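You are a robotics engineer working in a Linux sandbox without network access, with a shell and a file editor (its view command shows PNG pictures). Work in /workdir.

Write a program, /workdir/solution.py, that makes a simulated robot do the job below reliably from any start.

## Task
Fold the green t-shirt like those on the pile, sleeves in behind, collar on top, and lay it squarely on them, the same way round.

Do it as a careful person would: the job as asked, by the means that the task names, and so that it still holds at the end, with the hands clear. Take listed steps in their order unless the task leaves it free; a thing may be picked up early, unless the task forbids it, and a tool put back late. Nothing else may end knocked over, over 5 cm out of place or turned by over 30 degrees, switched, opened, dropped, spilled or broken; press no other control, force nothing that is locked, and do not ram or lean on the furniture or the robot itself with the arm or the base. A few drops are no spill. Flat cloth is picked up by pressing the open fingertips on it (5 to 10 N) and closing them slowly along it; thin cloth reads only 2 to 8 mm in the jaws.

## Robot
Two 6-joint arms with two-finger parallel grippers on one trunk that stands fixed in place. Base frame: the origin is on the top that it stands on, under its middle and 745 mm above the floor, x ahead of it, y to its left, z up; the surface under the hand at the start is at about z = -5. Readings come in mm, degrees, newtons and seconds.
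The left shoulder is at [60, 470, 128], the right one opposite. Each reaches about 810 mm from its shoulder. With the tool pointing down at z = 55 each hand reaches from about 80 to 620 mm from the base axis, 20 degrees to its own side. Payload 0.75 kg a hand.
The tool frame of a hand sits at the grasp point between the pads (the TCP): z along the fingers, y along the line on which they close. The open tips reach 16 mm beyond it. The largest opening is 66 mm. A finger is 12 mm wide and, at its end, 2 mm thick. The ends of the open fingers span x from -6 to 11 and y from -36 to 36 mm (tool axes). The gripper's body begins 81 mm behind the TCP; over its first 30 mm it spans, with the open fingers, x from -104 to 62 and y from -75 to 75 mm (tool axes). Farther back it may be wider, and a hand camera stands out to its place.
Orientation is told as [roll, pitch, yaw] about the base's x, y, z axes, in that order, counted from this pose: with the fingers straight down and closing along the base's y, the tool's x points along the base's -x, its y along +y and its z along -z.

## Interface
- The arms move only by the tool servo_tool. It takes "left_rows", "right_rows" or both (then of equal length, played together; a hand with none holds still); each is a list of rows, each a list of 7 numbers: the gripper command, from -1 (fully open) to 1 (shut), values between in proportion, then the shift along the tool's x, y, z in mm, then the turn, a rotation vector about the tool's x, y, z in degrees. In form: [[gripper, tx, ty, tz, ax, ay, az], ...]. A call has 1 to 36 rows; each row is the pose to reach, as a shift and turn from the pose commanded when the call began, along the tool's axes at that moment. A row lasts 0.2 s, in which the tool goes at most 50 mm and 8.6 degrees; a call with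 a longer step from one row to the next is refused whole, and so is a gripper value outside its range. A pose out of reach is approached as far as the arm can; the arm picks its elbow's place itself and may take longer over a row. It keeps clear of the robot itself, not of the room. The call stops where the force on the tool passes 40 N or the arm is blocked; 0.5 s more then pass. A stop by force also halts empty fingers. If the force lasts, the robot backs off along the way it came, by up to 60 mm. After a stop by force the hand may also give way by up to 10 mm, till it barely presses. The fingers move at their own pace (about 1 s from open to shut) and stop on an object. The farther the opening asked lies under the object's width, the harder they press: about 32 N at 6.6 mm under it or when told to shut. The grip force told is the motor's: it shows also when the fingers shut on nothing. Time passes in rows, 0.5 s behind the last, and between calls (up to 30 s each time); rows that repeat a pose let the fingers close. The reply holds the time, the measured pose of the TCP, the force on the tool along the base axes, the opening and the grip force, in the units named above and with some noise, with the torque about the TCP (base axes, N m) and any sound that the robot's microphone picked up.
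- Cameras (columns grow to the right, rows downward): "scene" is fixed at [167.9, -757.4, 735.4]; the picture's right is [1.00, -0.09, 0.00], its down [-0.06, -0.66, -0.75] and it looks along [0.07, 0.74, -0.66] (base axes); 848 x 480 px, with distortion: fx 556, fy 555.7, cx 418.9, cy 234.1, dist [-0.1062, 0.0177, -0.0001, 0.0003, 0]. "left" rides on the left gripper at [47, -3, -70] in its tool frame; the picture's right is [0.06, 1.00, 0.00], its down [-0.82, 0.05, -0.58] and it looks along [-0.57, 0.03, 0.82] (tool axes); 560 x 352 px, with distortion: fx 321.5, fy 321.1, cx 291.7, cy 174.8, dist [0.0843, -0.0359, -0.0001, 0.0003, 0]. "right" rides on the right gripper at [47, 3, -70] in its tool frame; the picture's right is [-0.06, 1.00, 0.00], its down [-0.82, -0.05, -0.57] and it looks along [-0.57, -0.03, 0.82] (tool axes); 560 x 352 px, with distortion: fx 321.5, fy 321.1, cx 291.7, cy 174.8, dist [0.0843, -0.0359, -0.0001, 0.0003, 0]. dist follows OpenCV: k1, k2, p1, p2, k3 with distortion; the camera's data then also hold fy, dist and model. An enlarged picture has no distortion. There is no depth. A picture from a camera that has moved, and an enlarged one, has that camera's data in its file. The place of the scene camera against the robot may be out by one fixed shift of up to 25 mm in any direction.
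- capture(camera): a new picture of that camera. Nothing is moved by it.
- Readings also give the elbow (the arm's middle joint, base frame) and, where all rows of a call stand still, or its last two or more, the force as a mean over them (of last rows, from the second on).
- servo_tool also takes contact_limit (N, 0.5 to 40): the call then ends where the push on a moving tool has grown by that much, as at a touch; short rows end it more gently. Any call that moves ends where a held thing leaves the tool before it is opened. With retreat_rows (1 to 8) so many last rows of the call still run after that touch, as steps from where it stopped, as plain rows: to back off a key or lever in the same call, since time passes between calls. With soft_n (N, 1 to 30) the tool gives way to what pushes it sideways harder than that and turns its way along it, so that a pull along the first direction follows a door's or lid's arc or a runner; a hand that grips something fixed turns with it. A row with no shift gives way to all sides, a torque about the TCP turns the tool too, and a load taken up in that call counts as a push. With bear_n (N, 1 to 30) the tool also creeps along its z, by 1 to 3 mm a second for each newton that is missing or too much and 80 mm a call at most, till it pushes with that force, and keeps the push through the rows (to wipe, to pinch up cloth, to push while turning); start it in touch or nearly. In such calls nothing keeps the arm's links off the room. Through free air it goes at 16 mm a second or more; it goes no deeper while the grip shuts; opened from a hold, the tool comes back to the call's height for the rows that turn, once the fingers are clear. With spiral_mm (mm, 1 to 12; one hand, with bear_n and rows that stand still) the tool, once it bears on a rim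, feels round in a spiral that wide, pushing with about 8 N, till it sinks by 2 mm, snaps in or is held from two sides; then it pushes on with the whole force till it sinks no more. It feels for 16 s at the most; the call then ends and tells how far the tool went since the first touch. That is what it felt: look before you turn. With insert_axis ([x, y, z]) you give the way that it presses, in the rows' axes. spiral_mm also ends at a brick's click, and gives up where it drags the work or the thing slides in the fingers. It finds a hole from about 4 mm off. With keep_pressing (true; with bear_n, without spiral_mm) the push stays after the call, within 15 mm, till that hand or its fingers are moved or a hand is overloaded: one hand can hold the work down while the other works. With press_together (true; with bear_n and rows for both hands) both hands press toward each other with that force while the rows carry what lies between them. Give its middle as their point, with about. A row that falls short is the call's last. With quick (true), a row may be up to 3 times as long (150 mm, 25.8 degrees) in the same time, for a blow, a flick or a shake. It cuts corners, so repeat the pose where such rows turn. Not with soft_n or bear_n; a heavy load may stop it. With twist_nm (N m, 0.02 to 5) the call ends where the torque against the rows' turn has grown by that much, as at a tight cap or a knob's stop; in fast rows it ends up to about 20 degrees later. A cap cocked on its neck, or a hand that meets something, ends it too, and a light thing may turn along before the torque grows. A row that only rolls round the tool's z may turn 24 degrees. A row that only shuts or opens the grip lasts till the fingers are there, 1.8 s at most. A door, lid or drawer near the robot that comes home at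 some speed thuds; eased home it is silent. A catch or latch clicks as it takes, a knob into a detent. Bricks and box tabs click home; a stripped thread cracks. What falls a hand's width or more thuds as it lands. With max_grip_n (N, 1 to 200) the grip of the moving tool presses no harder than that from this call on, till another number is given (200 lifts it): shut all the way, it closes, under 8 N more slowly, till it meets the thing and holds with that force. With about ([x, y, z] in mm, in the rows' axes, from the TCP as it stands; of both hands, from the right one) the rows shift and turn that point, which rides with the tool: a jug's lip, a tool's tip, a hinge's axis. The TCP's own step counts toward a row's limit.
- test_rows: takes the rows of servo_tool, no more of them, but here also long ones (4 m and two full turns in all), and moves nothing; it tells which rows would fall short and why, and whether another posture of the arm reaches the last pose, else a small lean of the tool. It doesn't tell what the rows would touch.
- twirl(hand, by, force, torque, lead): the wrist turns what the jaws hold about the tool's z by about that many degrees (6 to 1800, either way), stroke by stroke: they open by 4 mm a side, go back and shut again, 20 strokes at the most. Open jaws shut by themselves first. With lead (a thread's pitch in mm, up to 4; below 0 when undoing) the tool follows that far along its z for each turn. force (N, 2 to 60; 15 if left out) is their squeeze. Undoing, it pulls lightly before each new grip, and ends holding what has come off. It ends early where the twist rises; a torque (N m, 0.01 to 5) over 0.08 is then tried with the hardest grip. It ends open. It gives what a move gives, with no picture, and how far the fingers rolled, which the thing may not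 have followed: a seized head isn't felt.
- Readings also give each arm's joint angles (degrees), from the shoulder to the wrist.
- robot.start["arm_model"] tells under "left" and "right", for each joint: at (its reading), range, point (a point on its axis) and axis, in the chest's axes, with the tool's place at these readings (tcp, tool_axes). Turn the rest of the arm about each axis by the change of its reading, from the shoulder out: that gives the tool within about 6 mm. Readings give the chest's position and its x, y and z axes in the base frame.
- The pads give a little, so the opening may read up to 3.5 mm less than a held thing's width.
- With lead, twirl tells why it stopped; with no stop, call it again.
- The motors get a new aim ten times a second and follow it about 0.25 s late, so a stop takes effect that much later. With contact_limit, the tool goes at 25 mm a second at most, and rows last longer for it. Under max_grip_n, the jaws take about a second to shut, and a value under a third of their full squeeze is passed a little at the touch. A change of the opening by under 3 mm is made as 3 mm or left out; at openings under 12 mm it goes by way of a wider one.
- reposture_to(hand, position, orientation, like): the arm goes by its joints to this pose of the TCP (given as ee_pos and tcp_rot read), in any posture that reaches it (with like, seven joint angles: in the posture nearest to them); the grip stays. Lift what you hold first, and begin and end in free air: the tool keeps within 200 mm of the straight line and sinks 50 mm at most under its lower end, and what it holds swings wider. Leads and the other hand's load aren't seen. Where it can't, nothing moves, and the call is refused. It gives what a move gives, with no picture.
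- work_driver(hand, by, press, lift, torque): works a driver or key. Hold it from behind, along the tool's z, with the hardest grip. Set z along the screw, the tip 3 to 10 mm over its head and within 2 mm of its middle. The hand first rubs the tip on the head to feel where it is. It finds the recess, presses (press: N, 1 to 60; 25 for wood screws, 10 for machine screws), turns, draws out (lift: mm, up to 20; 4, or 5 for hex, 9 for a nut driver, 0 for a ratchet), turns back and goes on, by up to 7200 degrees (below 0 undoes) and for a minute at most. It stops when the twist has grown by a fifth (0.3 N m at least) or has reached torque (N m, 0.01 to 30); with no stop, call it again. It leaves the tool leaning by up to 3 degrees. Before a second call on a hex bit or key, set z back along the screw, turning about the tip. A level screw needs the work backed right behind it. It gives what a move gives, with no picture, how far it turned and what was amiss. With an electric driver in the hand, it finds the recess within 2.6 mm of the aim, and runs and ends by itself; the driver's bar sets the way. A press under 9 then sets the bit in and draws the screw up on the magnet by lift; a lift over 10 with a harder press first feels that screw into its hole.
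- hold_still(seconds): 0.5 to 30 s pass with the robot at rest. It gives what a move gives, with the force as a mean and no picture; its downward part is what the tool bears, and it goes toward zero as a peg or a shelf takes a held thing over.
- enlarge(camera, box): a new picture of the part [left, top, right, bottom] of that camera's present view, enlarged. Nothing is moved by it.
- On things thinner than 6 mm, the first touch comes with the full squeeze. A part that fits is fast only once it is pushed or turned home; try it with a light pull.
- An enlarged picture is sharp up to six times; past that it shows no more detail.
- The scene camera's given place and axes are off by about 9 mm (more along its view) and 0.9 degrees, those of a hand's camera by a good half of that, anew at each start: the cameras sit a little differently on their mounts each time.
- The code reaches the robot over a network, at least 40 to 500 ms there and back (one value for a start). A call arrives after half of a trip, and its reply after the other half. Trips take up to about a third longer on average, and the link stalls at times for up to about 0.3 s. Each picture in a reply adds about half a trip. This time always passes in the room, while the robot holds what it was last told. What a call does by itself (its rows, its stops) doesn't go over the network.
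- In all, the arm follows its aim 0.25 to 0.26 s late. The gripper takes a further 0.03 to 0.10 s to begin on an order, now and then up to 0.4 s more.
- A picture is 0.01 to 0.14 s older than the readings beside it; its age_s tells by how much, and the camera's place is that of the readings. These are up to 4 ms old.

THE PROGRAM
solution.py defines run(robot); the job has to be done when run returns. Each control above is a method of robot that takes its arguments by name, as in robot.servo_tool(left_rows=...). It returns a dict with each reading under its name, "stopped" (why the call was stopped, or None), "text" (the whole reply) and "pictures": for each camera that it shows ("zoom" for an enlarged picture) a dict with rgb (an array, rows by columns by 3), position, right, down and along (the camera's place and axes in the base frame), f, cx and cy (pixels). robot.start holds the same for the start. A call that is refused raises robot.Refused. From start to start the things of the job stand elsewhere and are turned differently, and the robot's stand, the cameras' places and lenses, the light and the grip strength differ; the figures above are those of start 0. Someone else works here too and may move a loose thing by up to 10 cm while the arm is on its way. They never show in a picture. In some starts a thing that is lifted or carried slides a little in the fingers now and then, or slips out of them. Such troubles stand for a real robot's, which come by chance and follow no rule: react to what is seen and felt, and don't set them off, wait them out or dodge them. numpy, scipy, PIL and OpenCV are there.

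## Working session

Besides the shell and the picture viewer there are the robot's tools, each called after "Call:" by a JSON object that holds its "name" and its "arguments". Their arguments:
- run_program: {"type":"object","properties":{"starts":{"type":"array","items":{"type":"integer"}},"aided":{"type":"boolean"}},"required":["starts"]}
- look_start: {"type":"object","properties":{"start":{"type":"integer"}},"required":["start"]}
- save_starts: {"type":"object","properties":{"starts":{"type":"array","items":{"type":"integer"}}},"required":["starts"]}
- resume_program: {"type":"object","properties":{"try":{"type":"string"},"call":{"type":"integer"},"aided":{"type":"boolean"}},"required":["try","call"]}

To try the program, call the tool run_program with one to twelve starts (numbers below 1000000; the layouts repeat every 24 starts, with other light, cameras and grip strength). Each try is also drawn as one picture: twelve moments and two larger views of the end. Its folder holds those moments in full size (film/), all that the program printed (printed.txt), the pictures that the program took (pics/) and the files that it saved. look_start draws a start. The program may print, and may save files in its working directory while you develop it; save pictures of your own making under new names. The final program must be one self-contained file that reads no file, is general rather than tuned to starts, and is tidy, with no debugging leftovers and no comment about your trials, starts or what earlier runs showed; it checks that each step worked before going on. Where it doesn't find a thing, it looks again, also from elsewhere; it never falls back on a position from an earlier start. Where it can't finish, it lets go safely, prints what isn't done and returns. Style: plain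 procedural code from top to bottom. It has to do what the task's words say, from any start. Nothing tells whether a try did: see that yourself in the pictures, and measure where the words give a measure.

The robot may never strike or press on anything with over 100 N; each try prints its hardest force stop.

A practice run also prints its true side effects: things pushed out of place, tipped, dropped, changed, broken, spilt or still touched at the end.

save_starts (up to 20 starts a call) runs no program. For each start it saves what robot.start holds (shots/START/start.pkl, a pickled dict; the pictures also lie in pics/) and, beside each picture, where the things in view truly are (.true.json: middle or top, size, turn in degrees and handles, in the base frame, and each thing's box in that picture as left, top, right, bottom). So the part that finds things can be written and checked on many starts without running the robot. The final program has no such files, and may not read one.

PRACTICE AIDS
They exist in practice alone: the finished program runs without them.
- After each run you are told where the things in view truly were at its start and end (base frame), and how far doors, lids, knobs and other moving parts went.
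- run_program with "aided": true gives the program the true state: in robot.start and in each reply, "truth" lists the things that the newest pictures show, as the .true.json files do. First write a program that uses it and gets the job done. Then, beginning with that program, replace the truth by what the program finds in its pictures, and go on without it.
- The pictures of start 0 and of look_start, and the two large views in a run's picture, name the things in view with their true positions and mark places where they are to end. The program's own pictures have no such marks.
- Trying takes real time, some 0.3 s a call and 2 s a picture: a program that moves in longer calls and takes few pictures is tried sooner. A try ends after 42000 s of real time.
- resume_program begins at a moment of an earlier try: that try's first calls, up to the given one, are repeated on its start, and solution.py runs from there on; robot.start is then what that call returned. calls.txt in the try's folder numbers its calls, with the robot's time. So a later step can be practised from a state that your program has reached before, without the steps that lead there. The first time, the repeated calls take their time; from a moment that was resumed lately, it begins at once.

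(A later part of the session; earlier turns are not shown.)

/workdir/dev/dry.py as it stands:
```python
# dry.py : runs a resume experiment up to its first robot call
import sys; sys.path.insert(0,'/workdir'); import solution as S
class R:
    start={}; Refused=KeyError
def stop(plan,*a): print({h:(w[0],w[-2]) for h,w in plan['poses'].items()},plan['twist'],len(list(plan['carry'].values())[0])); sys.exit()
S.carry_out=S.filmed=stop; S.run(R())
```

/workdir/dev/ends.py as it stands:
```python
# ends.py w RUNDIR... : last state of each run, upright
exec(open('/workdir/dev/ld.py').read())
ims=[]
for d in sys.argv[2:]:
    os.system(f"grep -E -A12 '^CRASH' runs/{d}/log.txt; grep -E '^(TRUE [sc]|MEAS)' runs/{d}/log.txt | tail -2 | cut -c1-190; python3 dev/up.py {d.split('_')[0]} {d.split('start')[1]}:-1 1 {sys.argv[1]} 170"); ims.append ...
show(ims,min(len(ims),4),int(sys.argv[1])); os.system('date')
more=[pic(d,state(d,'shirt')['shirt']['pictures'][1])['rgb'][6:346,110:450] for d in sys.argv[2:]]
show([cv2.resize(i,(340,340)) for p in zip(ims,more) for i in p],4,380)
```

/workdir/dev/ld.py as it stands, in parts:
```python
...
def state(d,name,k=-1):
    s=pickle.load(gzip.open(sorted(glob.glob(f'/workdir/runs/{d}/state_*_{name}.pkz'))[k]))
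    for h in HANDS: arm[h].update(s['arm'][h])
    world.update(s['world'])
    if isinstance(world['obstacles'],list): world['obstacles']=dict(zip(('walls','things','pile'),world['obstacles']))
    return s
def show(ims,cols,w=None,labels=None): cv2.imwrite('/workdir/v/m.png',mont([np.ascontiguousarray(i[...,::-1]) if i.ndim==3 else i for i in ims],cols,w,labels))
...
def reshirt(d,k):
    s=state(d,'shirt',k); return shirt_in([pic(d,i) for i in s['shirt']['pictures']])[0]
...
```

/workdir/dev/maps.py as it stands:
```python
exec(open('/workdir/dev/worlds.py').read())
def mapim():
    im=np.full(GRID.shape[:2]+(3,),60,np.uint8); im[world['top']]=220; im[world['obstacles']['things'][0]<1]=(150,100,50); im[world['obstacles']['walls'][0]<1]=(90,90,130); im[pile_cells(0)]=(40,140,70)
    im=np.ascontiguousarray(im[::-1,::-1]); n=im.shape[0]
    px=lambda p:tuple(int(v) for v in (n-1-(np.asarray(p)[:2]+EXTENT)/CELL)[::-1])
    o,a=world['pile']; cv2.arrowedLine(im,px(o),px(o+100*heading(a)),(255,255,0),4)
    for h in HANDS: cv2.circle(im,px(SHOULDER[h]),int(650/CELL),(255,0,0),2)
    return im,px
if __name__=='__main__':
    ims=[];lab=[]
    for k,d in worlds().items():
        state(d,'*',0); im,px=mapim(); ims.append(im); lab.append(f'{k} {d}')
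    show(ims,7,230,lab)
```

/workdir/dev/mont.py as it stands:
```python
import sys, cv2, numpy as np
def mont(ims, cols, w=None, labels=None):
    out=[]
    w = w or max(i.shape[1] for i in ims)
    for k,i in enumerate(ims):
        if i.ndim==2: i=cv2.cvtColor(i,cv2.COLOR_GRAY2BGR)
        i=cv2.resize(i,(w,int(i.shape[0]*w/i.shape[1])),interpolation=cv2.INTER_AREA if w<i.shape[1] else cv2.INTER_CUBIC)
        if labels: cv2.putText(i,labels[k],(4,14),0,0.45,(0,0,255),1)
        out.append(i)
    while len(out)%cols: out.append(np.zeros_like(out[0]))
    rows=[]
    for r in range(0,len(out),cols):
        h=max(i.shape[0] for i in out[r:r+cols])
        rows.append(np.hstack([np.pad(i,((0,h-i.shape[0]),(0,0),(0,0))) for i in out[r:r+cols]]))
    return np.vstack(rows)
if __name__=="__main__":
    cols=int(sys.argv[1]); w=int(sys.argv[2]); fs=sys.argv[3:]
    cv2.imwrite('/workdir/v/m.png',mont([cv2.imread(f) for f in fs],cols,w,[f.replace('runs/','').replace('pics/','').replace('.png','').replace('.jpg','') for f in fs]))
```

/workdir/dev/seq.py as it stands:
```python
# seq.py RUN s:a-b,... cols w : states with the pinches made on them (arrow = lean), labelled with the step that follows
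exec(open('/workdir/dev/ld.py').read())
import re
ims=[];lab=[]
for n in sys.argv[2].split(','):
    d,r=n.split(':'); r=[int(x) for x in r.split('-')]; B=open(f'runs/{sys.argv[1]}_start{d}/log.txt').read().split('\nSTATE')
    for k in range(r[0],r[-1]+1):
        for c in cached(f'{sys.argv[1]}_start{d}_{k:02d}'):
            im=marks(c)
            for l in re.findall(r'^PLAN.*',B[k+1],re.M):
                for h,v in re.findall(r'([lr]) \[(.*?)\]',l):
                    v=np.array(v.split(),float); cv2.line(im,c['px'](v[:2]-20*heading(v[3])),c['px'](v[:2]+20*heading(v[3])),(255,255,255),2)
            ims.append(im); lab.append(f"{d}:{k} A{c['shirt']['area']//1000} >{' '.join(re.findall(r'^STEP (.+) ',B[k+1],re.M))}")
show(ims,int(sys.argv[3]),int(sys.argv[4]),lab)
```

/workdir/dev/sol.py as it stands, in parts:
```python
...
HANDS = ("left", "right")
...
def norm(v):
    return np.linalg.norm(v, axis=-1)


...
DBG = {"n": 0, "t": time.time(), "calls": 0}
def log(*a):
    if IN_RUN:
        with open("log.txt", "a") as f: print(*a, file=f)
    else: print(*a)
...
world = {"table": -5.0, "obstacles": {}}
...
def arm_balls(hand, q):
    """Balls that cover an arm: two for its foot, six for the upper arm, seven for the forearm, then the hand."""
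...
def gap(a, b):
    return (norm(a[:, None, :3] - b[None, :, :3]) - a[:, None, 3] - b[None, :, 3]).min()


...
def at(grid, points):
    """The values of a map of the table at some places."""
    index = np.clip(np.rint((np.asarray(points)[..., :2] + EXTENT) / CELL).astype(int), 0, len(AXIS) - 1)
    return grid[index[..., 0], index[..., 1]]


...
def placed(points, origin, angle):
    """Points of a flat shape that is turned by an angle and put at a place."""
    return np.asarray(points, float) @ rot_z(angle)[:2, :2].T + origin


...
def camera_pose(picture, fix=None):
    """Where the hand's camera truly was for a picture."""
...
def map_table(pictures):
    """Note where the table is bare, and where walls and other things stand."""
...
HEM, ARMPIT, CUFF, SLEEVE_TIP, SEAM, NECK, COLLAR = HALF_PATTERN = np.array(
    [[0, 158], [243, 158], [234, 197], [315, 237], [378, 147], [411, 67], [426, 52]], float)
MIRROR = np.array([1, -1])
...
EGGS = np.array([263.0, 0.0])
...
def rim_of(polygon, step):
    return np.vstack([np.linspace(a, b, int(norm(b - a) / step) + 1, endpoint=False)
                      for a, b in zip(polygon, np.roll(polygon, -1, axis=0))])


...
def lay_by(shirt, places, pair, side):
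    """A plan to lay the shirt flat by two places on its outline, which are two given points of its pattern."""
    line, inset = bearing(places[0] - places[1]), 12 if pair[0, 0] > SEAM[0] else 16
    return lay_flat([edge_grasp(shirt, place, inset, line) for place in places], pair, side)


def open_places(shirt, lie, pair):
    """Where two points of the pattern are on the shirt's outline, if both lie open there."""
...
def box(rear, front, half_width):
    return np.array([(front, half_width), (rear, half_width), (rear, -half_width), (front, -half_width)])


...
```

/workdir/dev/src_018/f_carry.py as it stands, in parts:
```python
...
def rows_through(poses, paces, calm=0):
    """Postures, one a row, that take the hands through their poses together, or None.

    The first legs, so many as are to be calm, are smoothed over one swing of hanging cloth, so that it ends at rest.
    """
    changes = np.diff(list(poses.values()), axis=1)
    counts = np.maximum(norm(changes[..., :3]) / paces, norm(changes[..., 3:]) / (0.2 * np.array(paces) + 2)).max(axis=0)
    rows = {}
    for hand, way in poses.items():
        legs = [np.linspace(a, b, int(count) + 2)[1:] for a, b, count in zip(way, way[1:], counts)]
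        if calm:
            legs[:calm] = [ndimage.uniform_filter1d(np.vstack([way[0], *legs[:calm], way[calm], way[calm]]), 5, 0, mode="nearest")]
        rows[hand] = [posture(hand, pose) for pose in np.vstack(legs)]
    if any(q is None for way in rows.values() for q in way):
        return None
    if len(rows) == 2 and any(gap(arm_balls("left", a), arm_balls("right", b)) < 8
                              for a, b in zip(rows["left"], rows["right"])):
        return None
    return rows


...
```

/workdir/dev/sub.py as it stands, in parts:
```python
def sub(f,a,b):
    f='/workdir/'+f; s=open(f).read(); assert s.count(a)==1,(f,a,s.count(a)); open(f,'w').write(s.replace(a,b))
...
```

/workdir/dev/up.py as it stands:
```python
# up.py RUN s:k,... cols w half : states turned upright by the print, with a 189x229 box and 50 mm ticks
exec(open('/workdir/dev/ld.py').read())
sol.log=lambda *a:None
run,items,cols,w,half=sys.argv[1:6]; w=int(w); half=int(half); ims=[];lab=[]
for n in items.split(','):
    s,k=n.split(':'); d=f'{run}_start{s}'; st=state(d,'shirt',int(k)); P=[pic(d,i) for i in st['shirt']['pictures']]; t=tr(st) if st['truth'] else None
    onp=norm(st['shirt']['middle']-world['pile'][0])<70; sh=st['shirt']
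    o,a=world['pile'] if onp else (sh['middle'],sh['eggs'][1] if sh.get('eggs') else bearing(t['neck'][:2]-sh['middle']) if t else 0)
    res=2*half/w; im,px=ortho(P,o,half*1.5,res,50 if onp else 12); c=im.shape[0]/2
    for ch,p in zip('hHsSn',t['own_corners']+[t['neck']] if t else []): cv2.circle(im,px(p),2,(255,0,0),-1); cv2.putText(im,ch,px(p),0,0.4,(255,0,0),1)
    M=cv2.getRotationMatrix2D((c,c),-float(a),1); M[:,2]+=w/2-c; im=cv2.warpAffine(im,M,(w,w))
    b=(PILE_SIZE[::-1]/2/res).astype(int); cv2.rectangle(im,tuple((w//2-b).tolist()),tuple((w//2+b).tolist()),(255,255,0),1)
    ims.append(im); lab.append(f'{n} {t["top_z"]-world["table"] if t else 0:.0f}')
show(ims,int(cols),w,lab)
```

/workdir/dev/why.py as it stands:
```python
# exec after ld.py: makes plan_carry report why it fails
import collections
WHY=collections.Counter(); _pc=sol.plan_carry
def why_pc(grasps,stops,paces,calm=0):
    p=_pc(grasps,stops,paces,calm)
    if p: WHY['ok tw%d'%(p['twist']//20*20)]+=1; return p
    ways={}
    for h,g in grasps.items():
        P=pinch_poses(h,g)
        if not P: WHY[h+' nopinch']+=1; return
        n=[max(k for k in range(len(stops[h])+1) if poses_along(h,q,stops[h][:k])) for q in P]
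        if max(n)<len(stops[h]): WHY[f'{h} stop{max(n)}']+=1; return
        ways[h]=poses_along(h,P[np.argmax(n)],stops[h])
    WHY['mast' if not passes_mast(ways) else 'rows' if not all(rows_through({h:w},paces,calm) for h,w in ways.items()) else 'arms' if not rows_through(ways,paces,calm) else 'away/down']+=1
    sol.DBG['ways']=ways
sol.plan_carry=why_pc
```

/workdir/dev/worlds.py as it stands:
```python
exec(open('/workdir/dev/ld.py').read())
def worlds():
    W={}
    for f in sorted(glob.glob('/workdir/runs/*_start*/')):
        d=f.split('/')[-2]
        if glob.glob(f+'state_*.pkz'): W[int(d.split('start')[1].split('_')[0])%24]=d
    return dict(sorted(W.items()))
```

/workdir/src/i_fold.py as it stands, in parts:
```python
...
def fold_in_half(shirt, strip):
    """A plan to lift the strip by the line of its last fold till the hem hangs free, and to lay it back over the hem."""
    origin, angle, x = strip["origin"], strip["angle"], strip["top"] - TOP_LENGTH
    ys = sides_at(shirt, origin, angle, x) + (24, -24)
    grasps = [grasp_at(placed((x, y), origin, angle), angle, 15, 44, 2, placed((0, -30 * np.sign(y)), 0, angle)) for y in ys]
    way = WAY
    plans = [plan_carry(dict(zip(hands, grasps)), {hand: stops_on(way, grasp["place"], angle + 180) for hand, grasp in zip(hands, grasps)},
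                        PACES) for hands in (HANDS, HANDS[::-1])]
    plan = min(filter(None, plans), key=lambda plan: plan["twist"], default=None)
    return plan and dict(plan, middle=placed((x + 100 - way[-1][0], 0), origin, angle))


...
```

View /workdir/v/m.png

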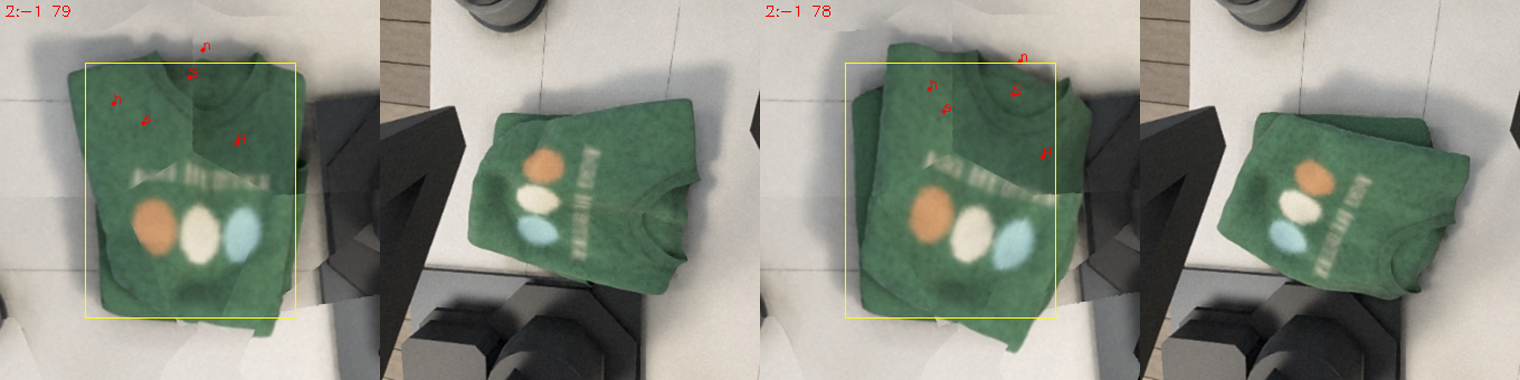

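```bash
cd /workdir; cp dev/e.py dev/e_mid.py; python3 - <<'EOF'
exec(open('dev/sub.py').read())
sub('src/f_carry.py','''    if len(rows) == 2 and any(gap(arm_balls("left", a), arm_balls("right", b)) < 8
                              for a, b in zip(rows["left"], rows["right"])):
        return None
    return rows
''','''    return rows if len(rows) == 1 or gap_between(rows) > 8 else None


def gap_between(rows):
    return min(gap(arm_balls("left", a), arm_balls("right", b)) for a, b in zip(rows["left"], rows["right"]))
''')
sub('src/i_fold.py','''for hands in (HANDS, HANDS[::-1])]
    plan = min(filter(None, plans), key=lambda plan: plan["twist"], default=None)''','''for hands in (HANDS, HANDS[::-1])]
    plan = min(filter(None, plans), key=lambda plan: plan["twist"] - 2 * gap_between(plan["carry"]), default=None)
    log("GAPS", [p and (p["twist"], gap_between(p["carry"])) for p in plans])  #DBG''')
EOF
cp dev/e_half.py dev/e.py; sed -i 's/^WAY=.*/WAY=[(0,40,0),(-170,168,0),(-160,168,0),(-80,168,0),(-5,110,0),(65,28,0),(110,20,0)]; PACES=(30,55,20,45,55,55,40)/' dev/e.py; dev/build.sh dev/e.py; python3 dev/dry.py
```

```text
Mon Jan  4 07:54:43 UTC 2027
MEASURE -272 161 offset [1.  7.1] [173. 168. 169. 170. 168. 166. 165. 164. 164. 163. 160. 159.]
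GAPS [None, (np.float64(39.99999999999999), np.float64(79.67556619109007))]
{'right': (array([271. ,  54.9,   9.8, -71.2,  28.4,   9.6]), array([235.7, 159.1,  20. , -71.2,  28.4,   9.6])), 'left': (array([384.3,  93.4,   8.5, -71.2, -28.4,  -9.6]), array([348.9, 197.5,  20. , -71.2, -28.4,  -9.6]))} 39.99999999999999 15
```

Call:
{"name": "resume_program", "arguments": {"try": "018_start2", "call": 166, "aided": true}}

```text
start 2: the program ran to its end; ended at 366 s after 15 calls; force stops 0; side effects: none; picture: runs/032_start2/film.png
truly, at the start (base frame, mm): green t-shirt middle [164.0, 107.0, 13.0], its own corners (two of the hem, then the upper outer ends) [[112.0, 87.0, -6.0], [169.0, 112.0, -7.0], [193.0, 43.0, -8.0], [129.0, 225.0, -7.0]], the middle of its top edge [213.0, 139.0, -7.0], 22% lying open; washing basket middle [459.0, -429.0, 56.0], turned -92.0 degrees; folded green t-shirt middle [94.0, -242.0, 22.0], turned -96.0 degrees
truly, at the end (base frame, mm): green t-shirt middle [332.0, 95.0, 7.0], its own corners (two of the hem, then the upper outer ends) [[367.0, 83.0, -7.0], [310.0, 27.0, -7.0], [407.0, 69.0, 9.0], [318.0, 46.0, 12.0]], the middle of its top edge [371.0, -12.0, -7.0], 27% lying open; folded green t-shirt middle [94.0, -242.0, 22.0], turned -96.0 degrees; folded green t-shirt middle [92.0, -251.0, 1.0], turned -98.0 degrees; washing basket middle [459.0, -429.0, 56.0], turned -92.0 degrees
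```

```bash
cd /workdir && python3 dev/ends.py 340 032_start2
```

```text
MEASURE -68 165 offset [ 1.3 -0.8] [167. 167. 169. 168. 169. 172. 177. 184. 192. 193. 179. 180.]
TRUE shape [[147, 97], [-64, 80], [-57, -79], [146, -83]] [[60, 35], [92, -38], [87, 68], [77, -24]] [150, 6] 39
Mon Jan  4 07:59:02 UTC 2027
```

View /workdir/v/m.png

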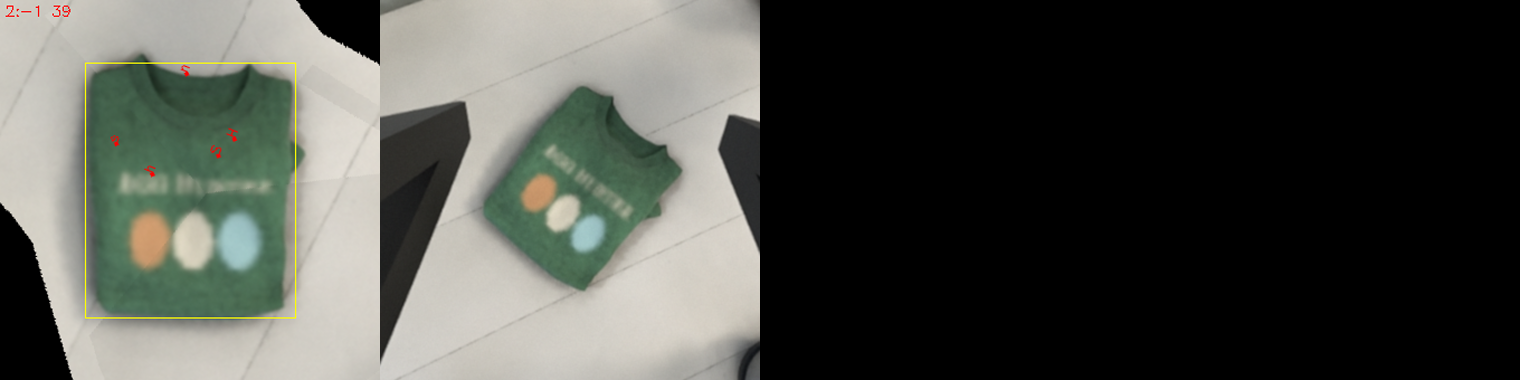

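```bash
cd /workdir; python3 dev/seq.py 018 4:0-20 7 222
```

```text
(no output)
```

View /workdir/v/m.png

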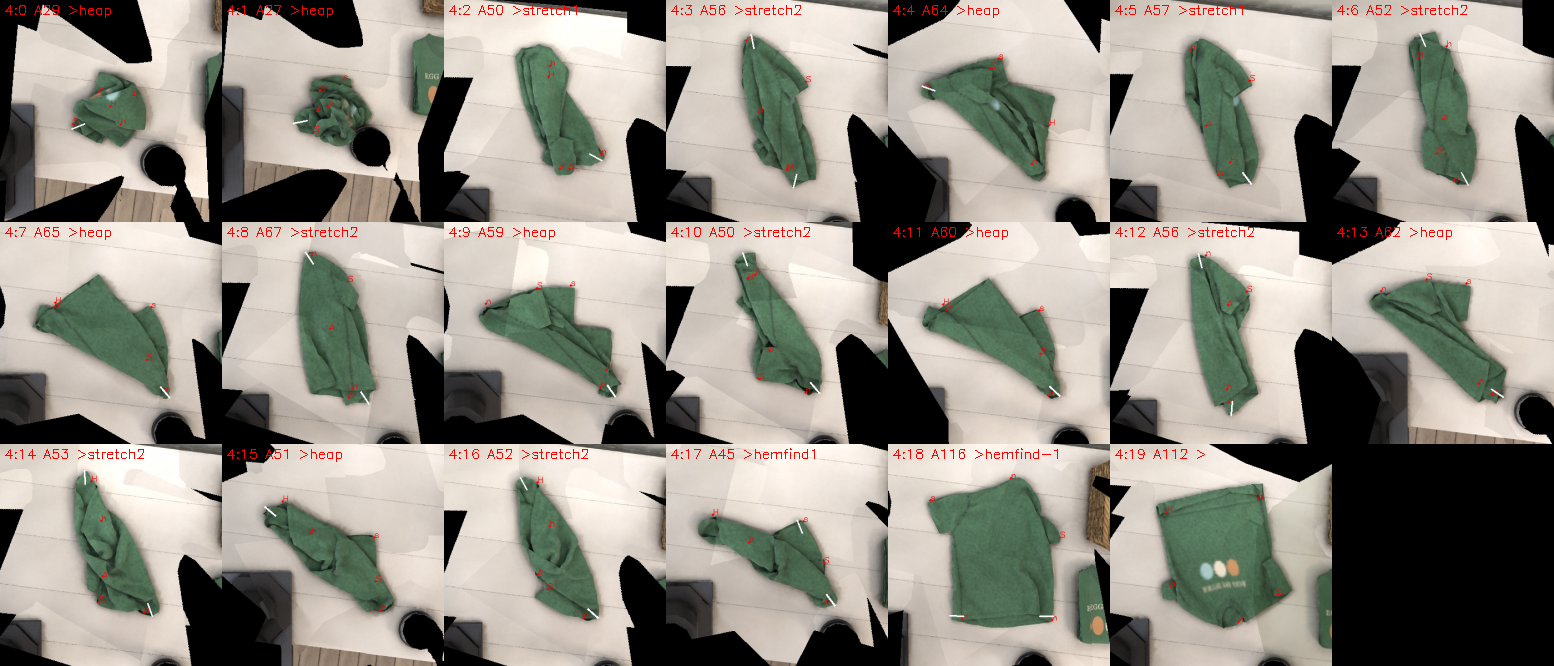

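```bash
cd /workdir && python3 dev/seq.py 018 7:0-16,21:0-3 7 222; for s in 7 4 21 16; do awk '/^STEP/{b=""} {b=b"\n"$0} /^RESULT False/{print b}' runs/018_start$s/log.txt | grep -E "STEP|pinch|play.* w [0-9]\.|>>" | cut -c1-175 | sed 's/ real.*//; s/ t=[0-9.]*//' | grep -v "w [34][0-9]\.[0-9] g"; done
```

```text
STEP heap True
  #94 pinch l [ 88.7 225.5  10.2] err [-0.5 -0.4  1.9] F [-0.9, -0.6, 5.7] w 1.7 g 27.5
  #95 play l [113.7  82.1 509.4] err [0. 0. 0.] F [-2.9, 6.1, -7.7] w 0.0 g 20.8
   >> ['stopped in row 15 (left hand): the held thing left the tool; the commanded pose is now the measured one']
STEP side True
  #140 pinch l [201.5 158.5   8.3] err [ 3.1 -4.1  2.3] F [0.5, 0.7, 10.4] w 4.1 g 9.6
  #140 pinch r [ 382.6 -103.9   46.8] err [-1.2  8.2  2.6] F [-2.4, -2.8, -1.9] w 0.0 g 22.1
STEP side True
  #161 pinch l [203.7 157.1   8. ] err [ 2.9 -4.   2.6] F [0.5, -0.1, 10.6] w 4.2 g 7.2
  #161 pinch r [ 379.5 -101.8   45.4] err [3.  8.1 6.2] F [-2.5, -2.9, -2.5] w 0.0 g 21.9
STEP stretch2 True
  #199 pinch l [564.9 231.5   5.6] err [-1.7 -1.7  4.9] F [-4.3, 0.7, 9.9] w 3.2 g 27.5
  #199 pinch r [141.1  51.8  11.3] err [-2.   4.2  2.7] F [-1.1, 0.3, 0.1] w 0.0 g 0.1
STEP heap True
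  #280 pinch r [416.8 -73.2  47.3] err [4.1 3.2 5.3] F [-1.6, -1.7, -1.2] w 0.0 g 22.0
STEP heap True
   >> ['stopped in row 4 (right hand): the force on the tool passed its limit at 40 N (the readings are from after the stop); the commanded pose is now the measured one']
  #293 pinch r [415.3 -73.2  54.6] err [4.7 0.5 5. ] F [6.1, 5.5, -0.1] w 0.0 g 21.7
STEP heap True
  #95 pinch l [104.2 235.2  10.8] err [ 0.5 -1.   1.4] F [0.4, -0.3, 4.6] w 1.2 g 33.1
  #96 play l [ 90.4  80.7 514.9] err [0. 0. 0.] F [2.0, -3.2, 4.3] w 0.0 g 23.1
   >> ['stopped in row 13 (left hand): the held thing left the tool; the commanded pose is now the measured one']
STEP heap True
  #89 pinch l [ 58.4 313.5  13.7] err [ 2.6 -1.2  1.7] F [2.0, -0.1, 11.6] w 0.0 g 18.4
STEP heap True
  #101 pinch l [ 75.  298.8  16.1] err [-0.9 -1.1  1.2] F [0.0, -2.4, 4.8] w 2.3 g 4.4
  #102 play l [ 76.6 100.7 521.7] err [0. 0. 0.] F [0.3, -2.7, 5.3] w 0.7 g 0.0
   >> ['stopped in row 13 (left hand): the held thing left the tool; the commanded pose is now the measured one']
STEP heap True
  #226 pinch l [498.8 136.8  19.4] err [-0.4 -2.1  4.5] F [-0.9, -0.3, 5.9] w 0.0 g 25.8
```

View /workdir/v/m.png

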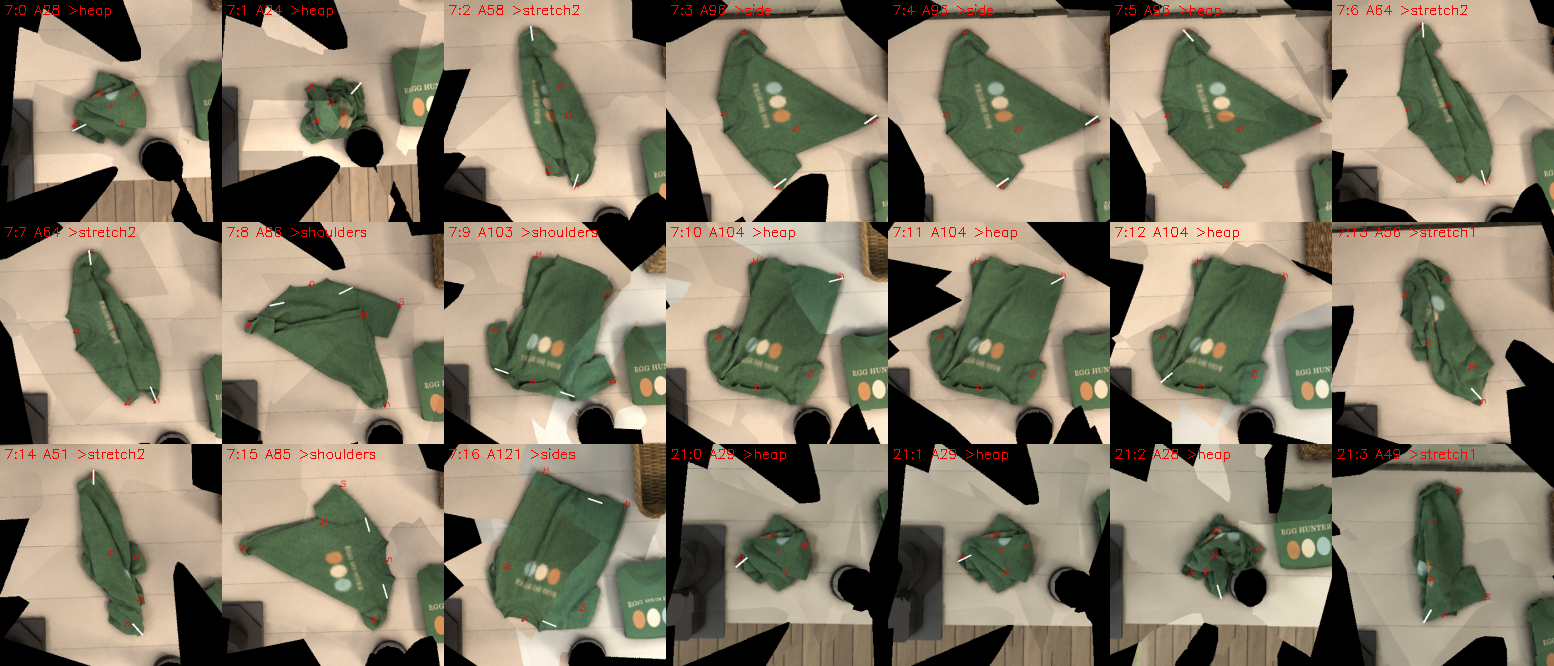

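```bash
cd /workdir && cat > dev/t_basket.py <<'EOF'
__name__='x'; exec(open('/workdir/dev/maps.py').read())
sol.log=lambda *a:None
ims=[];lab=[]
for f in sorted(sum((glob.glob(f'runs/{g}') for g in sys.argv[1].split(',')),[])):
    d=f[5:]; s=state(d,'*',0); P=[pic(d,i) for i in range(1,15)]
    if len(sys.argv)>2: map_table([p for p in P if abs(camera_pose(p,np.zeros(19))[0][2]-535)<45])
    im,px=mapim(); b=[t for p in P for t in p['truth'] or [] if 'basket' in t['name']]; worst=0
    if b:
        b=b[0]; rim=rim_of(placed(box(-b['size'][0]/2,b['size'][0]/2,b['size'][1]/2),b['centre'][:2],b['yaw']),10); cv2.polylines(im,[np.array([px(q) for q in rim])],True,(0,0,255),2)
        worst=at(world['obstacles']['things'][0],rim[norm(rim)<650]).max(initial=0)
    ims.append(im[60:560,330:830] if world['pile'][0][1]<0 else im[330:830,60:560]); lab.append(f'{d} {worst:.0f}')
print(b); show(ims,7,220,lab)
EOF
python3 dev/t_basket.py '018_*,011_start3,011_start12'; sed -n '/^STEP side/,/^RESULT/p' runs/018_start7/log.txt | head -9 | cut -c1-200
```

```text
{'name': 'washing basket', 'centre': [524.0, -251.0, 63.0], 'size': [360.0, 250.0, 130.0], 'yaw': -80.0, 'tilt': 0, 'foot_top_z': [-2.0, 128.0]}
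STEP side True
twist 55.0 score -4.128196540858205 planning 3.172168016433716
PLAN l [201.8 158.7   6.7 126.1   8.1   5.9] -> [125.8 266.1  12.   81.    9.9  -1.6] r [ 385.1 -102.     6.6  126.1   16.2   11.8] -> [ 74.2 -26.1  12.   81.   -3.6  15.8]
  #137 go_to t=293.6 l [201.5 158.5  83. ] err [ 3.5  0.4 -7.5] F [2.1, -6.5, -0.8] w 39.8 g 0.0 real 9
  #138 go_to t=296.1 r [ 382.6 -103.9   82.5] err [-1.5  4.9  5.1] F [-4.4, -5.6, 0.2] w 39.4 g 0.1 real 2
  #139 pinch t=297.7 l [201.5 158.5  10. ] err [ 1.8 -1.3  1.3] F [-1.0, 1.2, 9.5] w 39.4 g 0.0 real 16
  #139 pinch t=297.7 r [ 382.6 -103.9    8.3] err [ 7.1 16.2 42.5] F [-10.2, -7.1, 31.0] w 39.4 g 0.0 real 16
  #140 pinch t=303.8 l [201.5 158.5   8.3] err [ 3.1 -4.1  2.3] F [0.5, 0.7, 10.4] w 4.1 g 9.6 real 173
  #140 pinch t=303.8 r [ 382.6 -103.9   46.8] err [-1.2  8.2  2.6] F [-2.4, -2.8, -1.9] w 0.0 g 22.1 real 173
```

View /workdir/v/m.png

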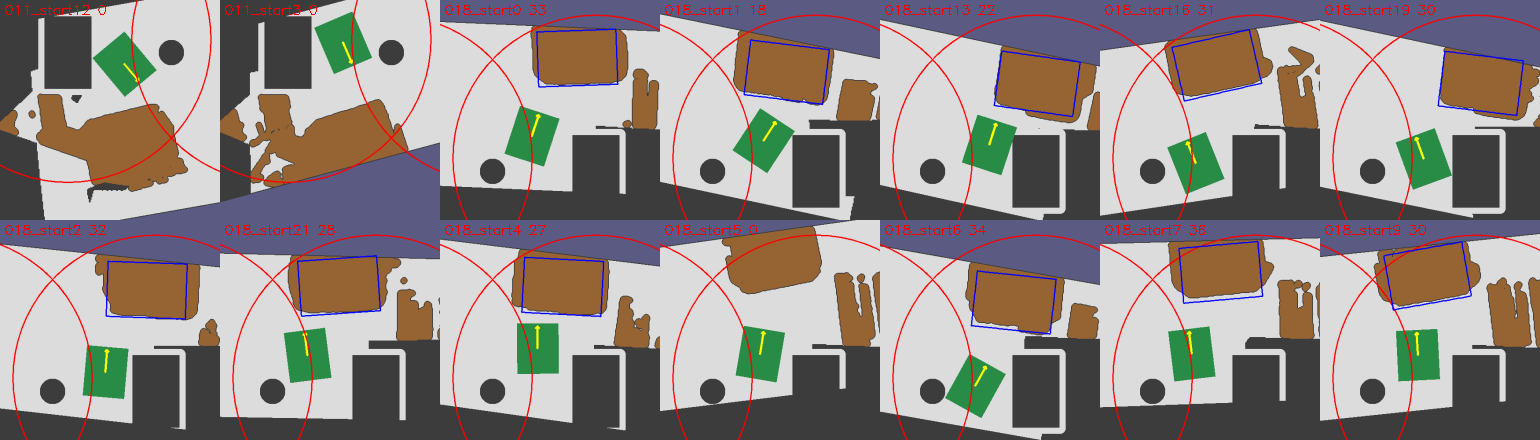

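```bash
cd /workdir && cat dev/mkcache.py; python3 - <<'EOF'
exec(open('/workdir/dev/ld.py').read()); exec(open('/workdir/dev/why.py').read())
sol.log=lambda *a:None
for d,k in ((13,3),(13,7),(6,4),(6,6),(21,8),(16,12),(2,10),(16,7),(1,5)):
    sh=reshirt(f'018_start{d}',k)
    if not sh['eggs']: print(d,k,'no eggs'); continue
    lie=np.r_[placed(-EGGS,*sh['eggs']),sh['eggs'][1]]; WHY.clear()
    for nm,pair in (('hem',np.array((HEM*MIRROR,HEM))),('neck',np.array((NECK,NECK*MIRROR)))):
        pl=open_places(sh,lie,pair)
        if pl is not None: p=lay_by(sh,pl,pair,1); print(d,k,nm,lie,pl.ravel(),bool(p),dict(WHY))
        else: print(d,k,nm,'closed')
EOF
```

```text
exec(open('/workdir/dev/ld.py').read())
sol.log=lambda *a:None
os.makedirs('cache',exist_ok=True)
for d in sorted(glob.glob('runs/'+sys.argv[1]+'_start*')):
    d=d[5:]
    for k in range(nstates(d)):
        f=f'cache/{d}_{k:02d}.pkz'
        if os.path.exists(f): continue
        s=state(d,'shirt',k); P=[pic(d,i) for i in s['shirt']['pictures']]; sh=shirt_in(P)[0]
        if sh: pickle.dump(dict(shirt=sh,truth=tr(s),im=ortho(P,sh['middle'],320,1.6)[0],name=f'{d[:3]}.{d[9:]}:{k}'),gzip.open(f,'wb',1))
13 3 hem closed
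13 3 neck closed
13 7 hem [187.   99.7 -15.8] [156. -62. 232. 216.] False {'ok tw60': 12, 'ok tw80': 11, 'away/down': 6, 'mast': 8, 'right stop6': 7, 'right stop3': 2, 'left stop3': 4}
13 7 neck closed
6 4 hem [193.6 122.7 -12.9] [162. -30. 232. 268.] False {'ok tw60': 8, 'away/down': 6, 'ok tw80': 10, 'right stop6': 12, 'left stop3': 2, 'right stop3': 7, 'mast': 3, 'left stop6': 2}
6 4 neck closed
6 6 hem [178.  128.3 -15.1] [160.   8. 222. 266.] False {'ok tw60': 9, 'away/down': 6, 'ok tw80': 9, 'right stop6': 12, 'left stop3': 2, 'right stop3': 7, 'mast': 3, 'left stop6': 2}
6 6 neck closed
21 8 hem closed
21 8 neck closed
16 12 hem closed
16 12 neck closed
2 10 no eggs
16 7 hem closed
16 7 neck [162.1 -99.   40.5] [430. 216. 518. 118.] False {}
1 5 hem closed
1 5 neck [-68.5  21.8   7.9] [332. 148. 346.  12.] False {'arms': 12, 'right stop3': 8, 'mast': 21, 'right stop6': 7, 'left stop3': 2}
```

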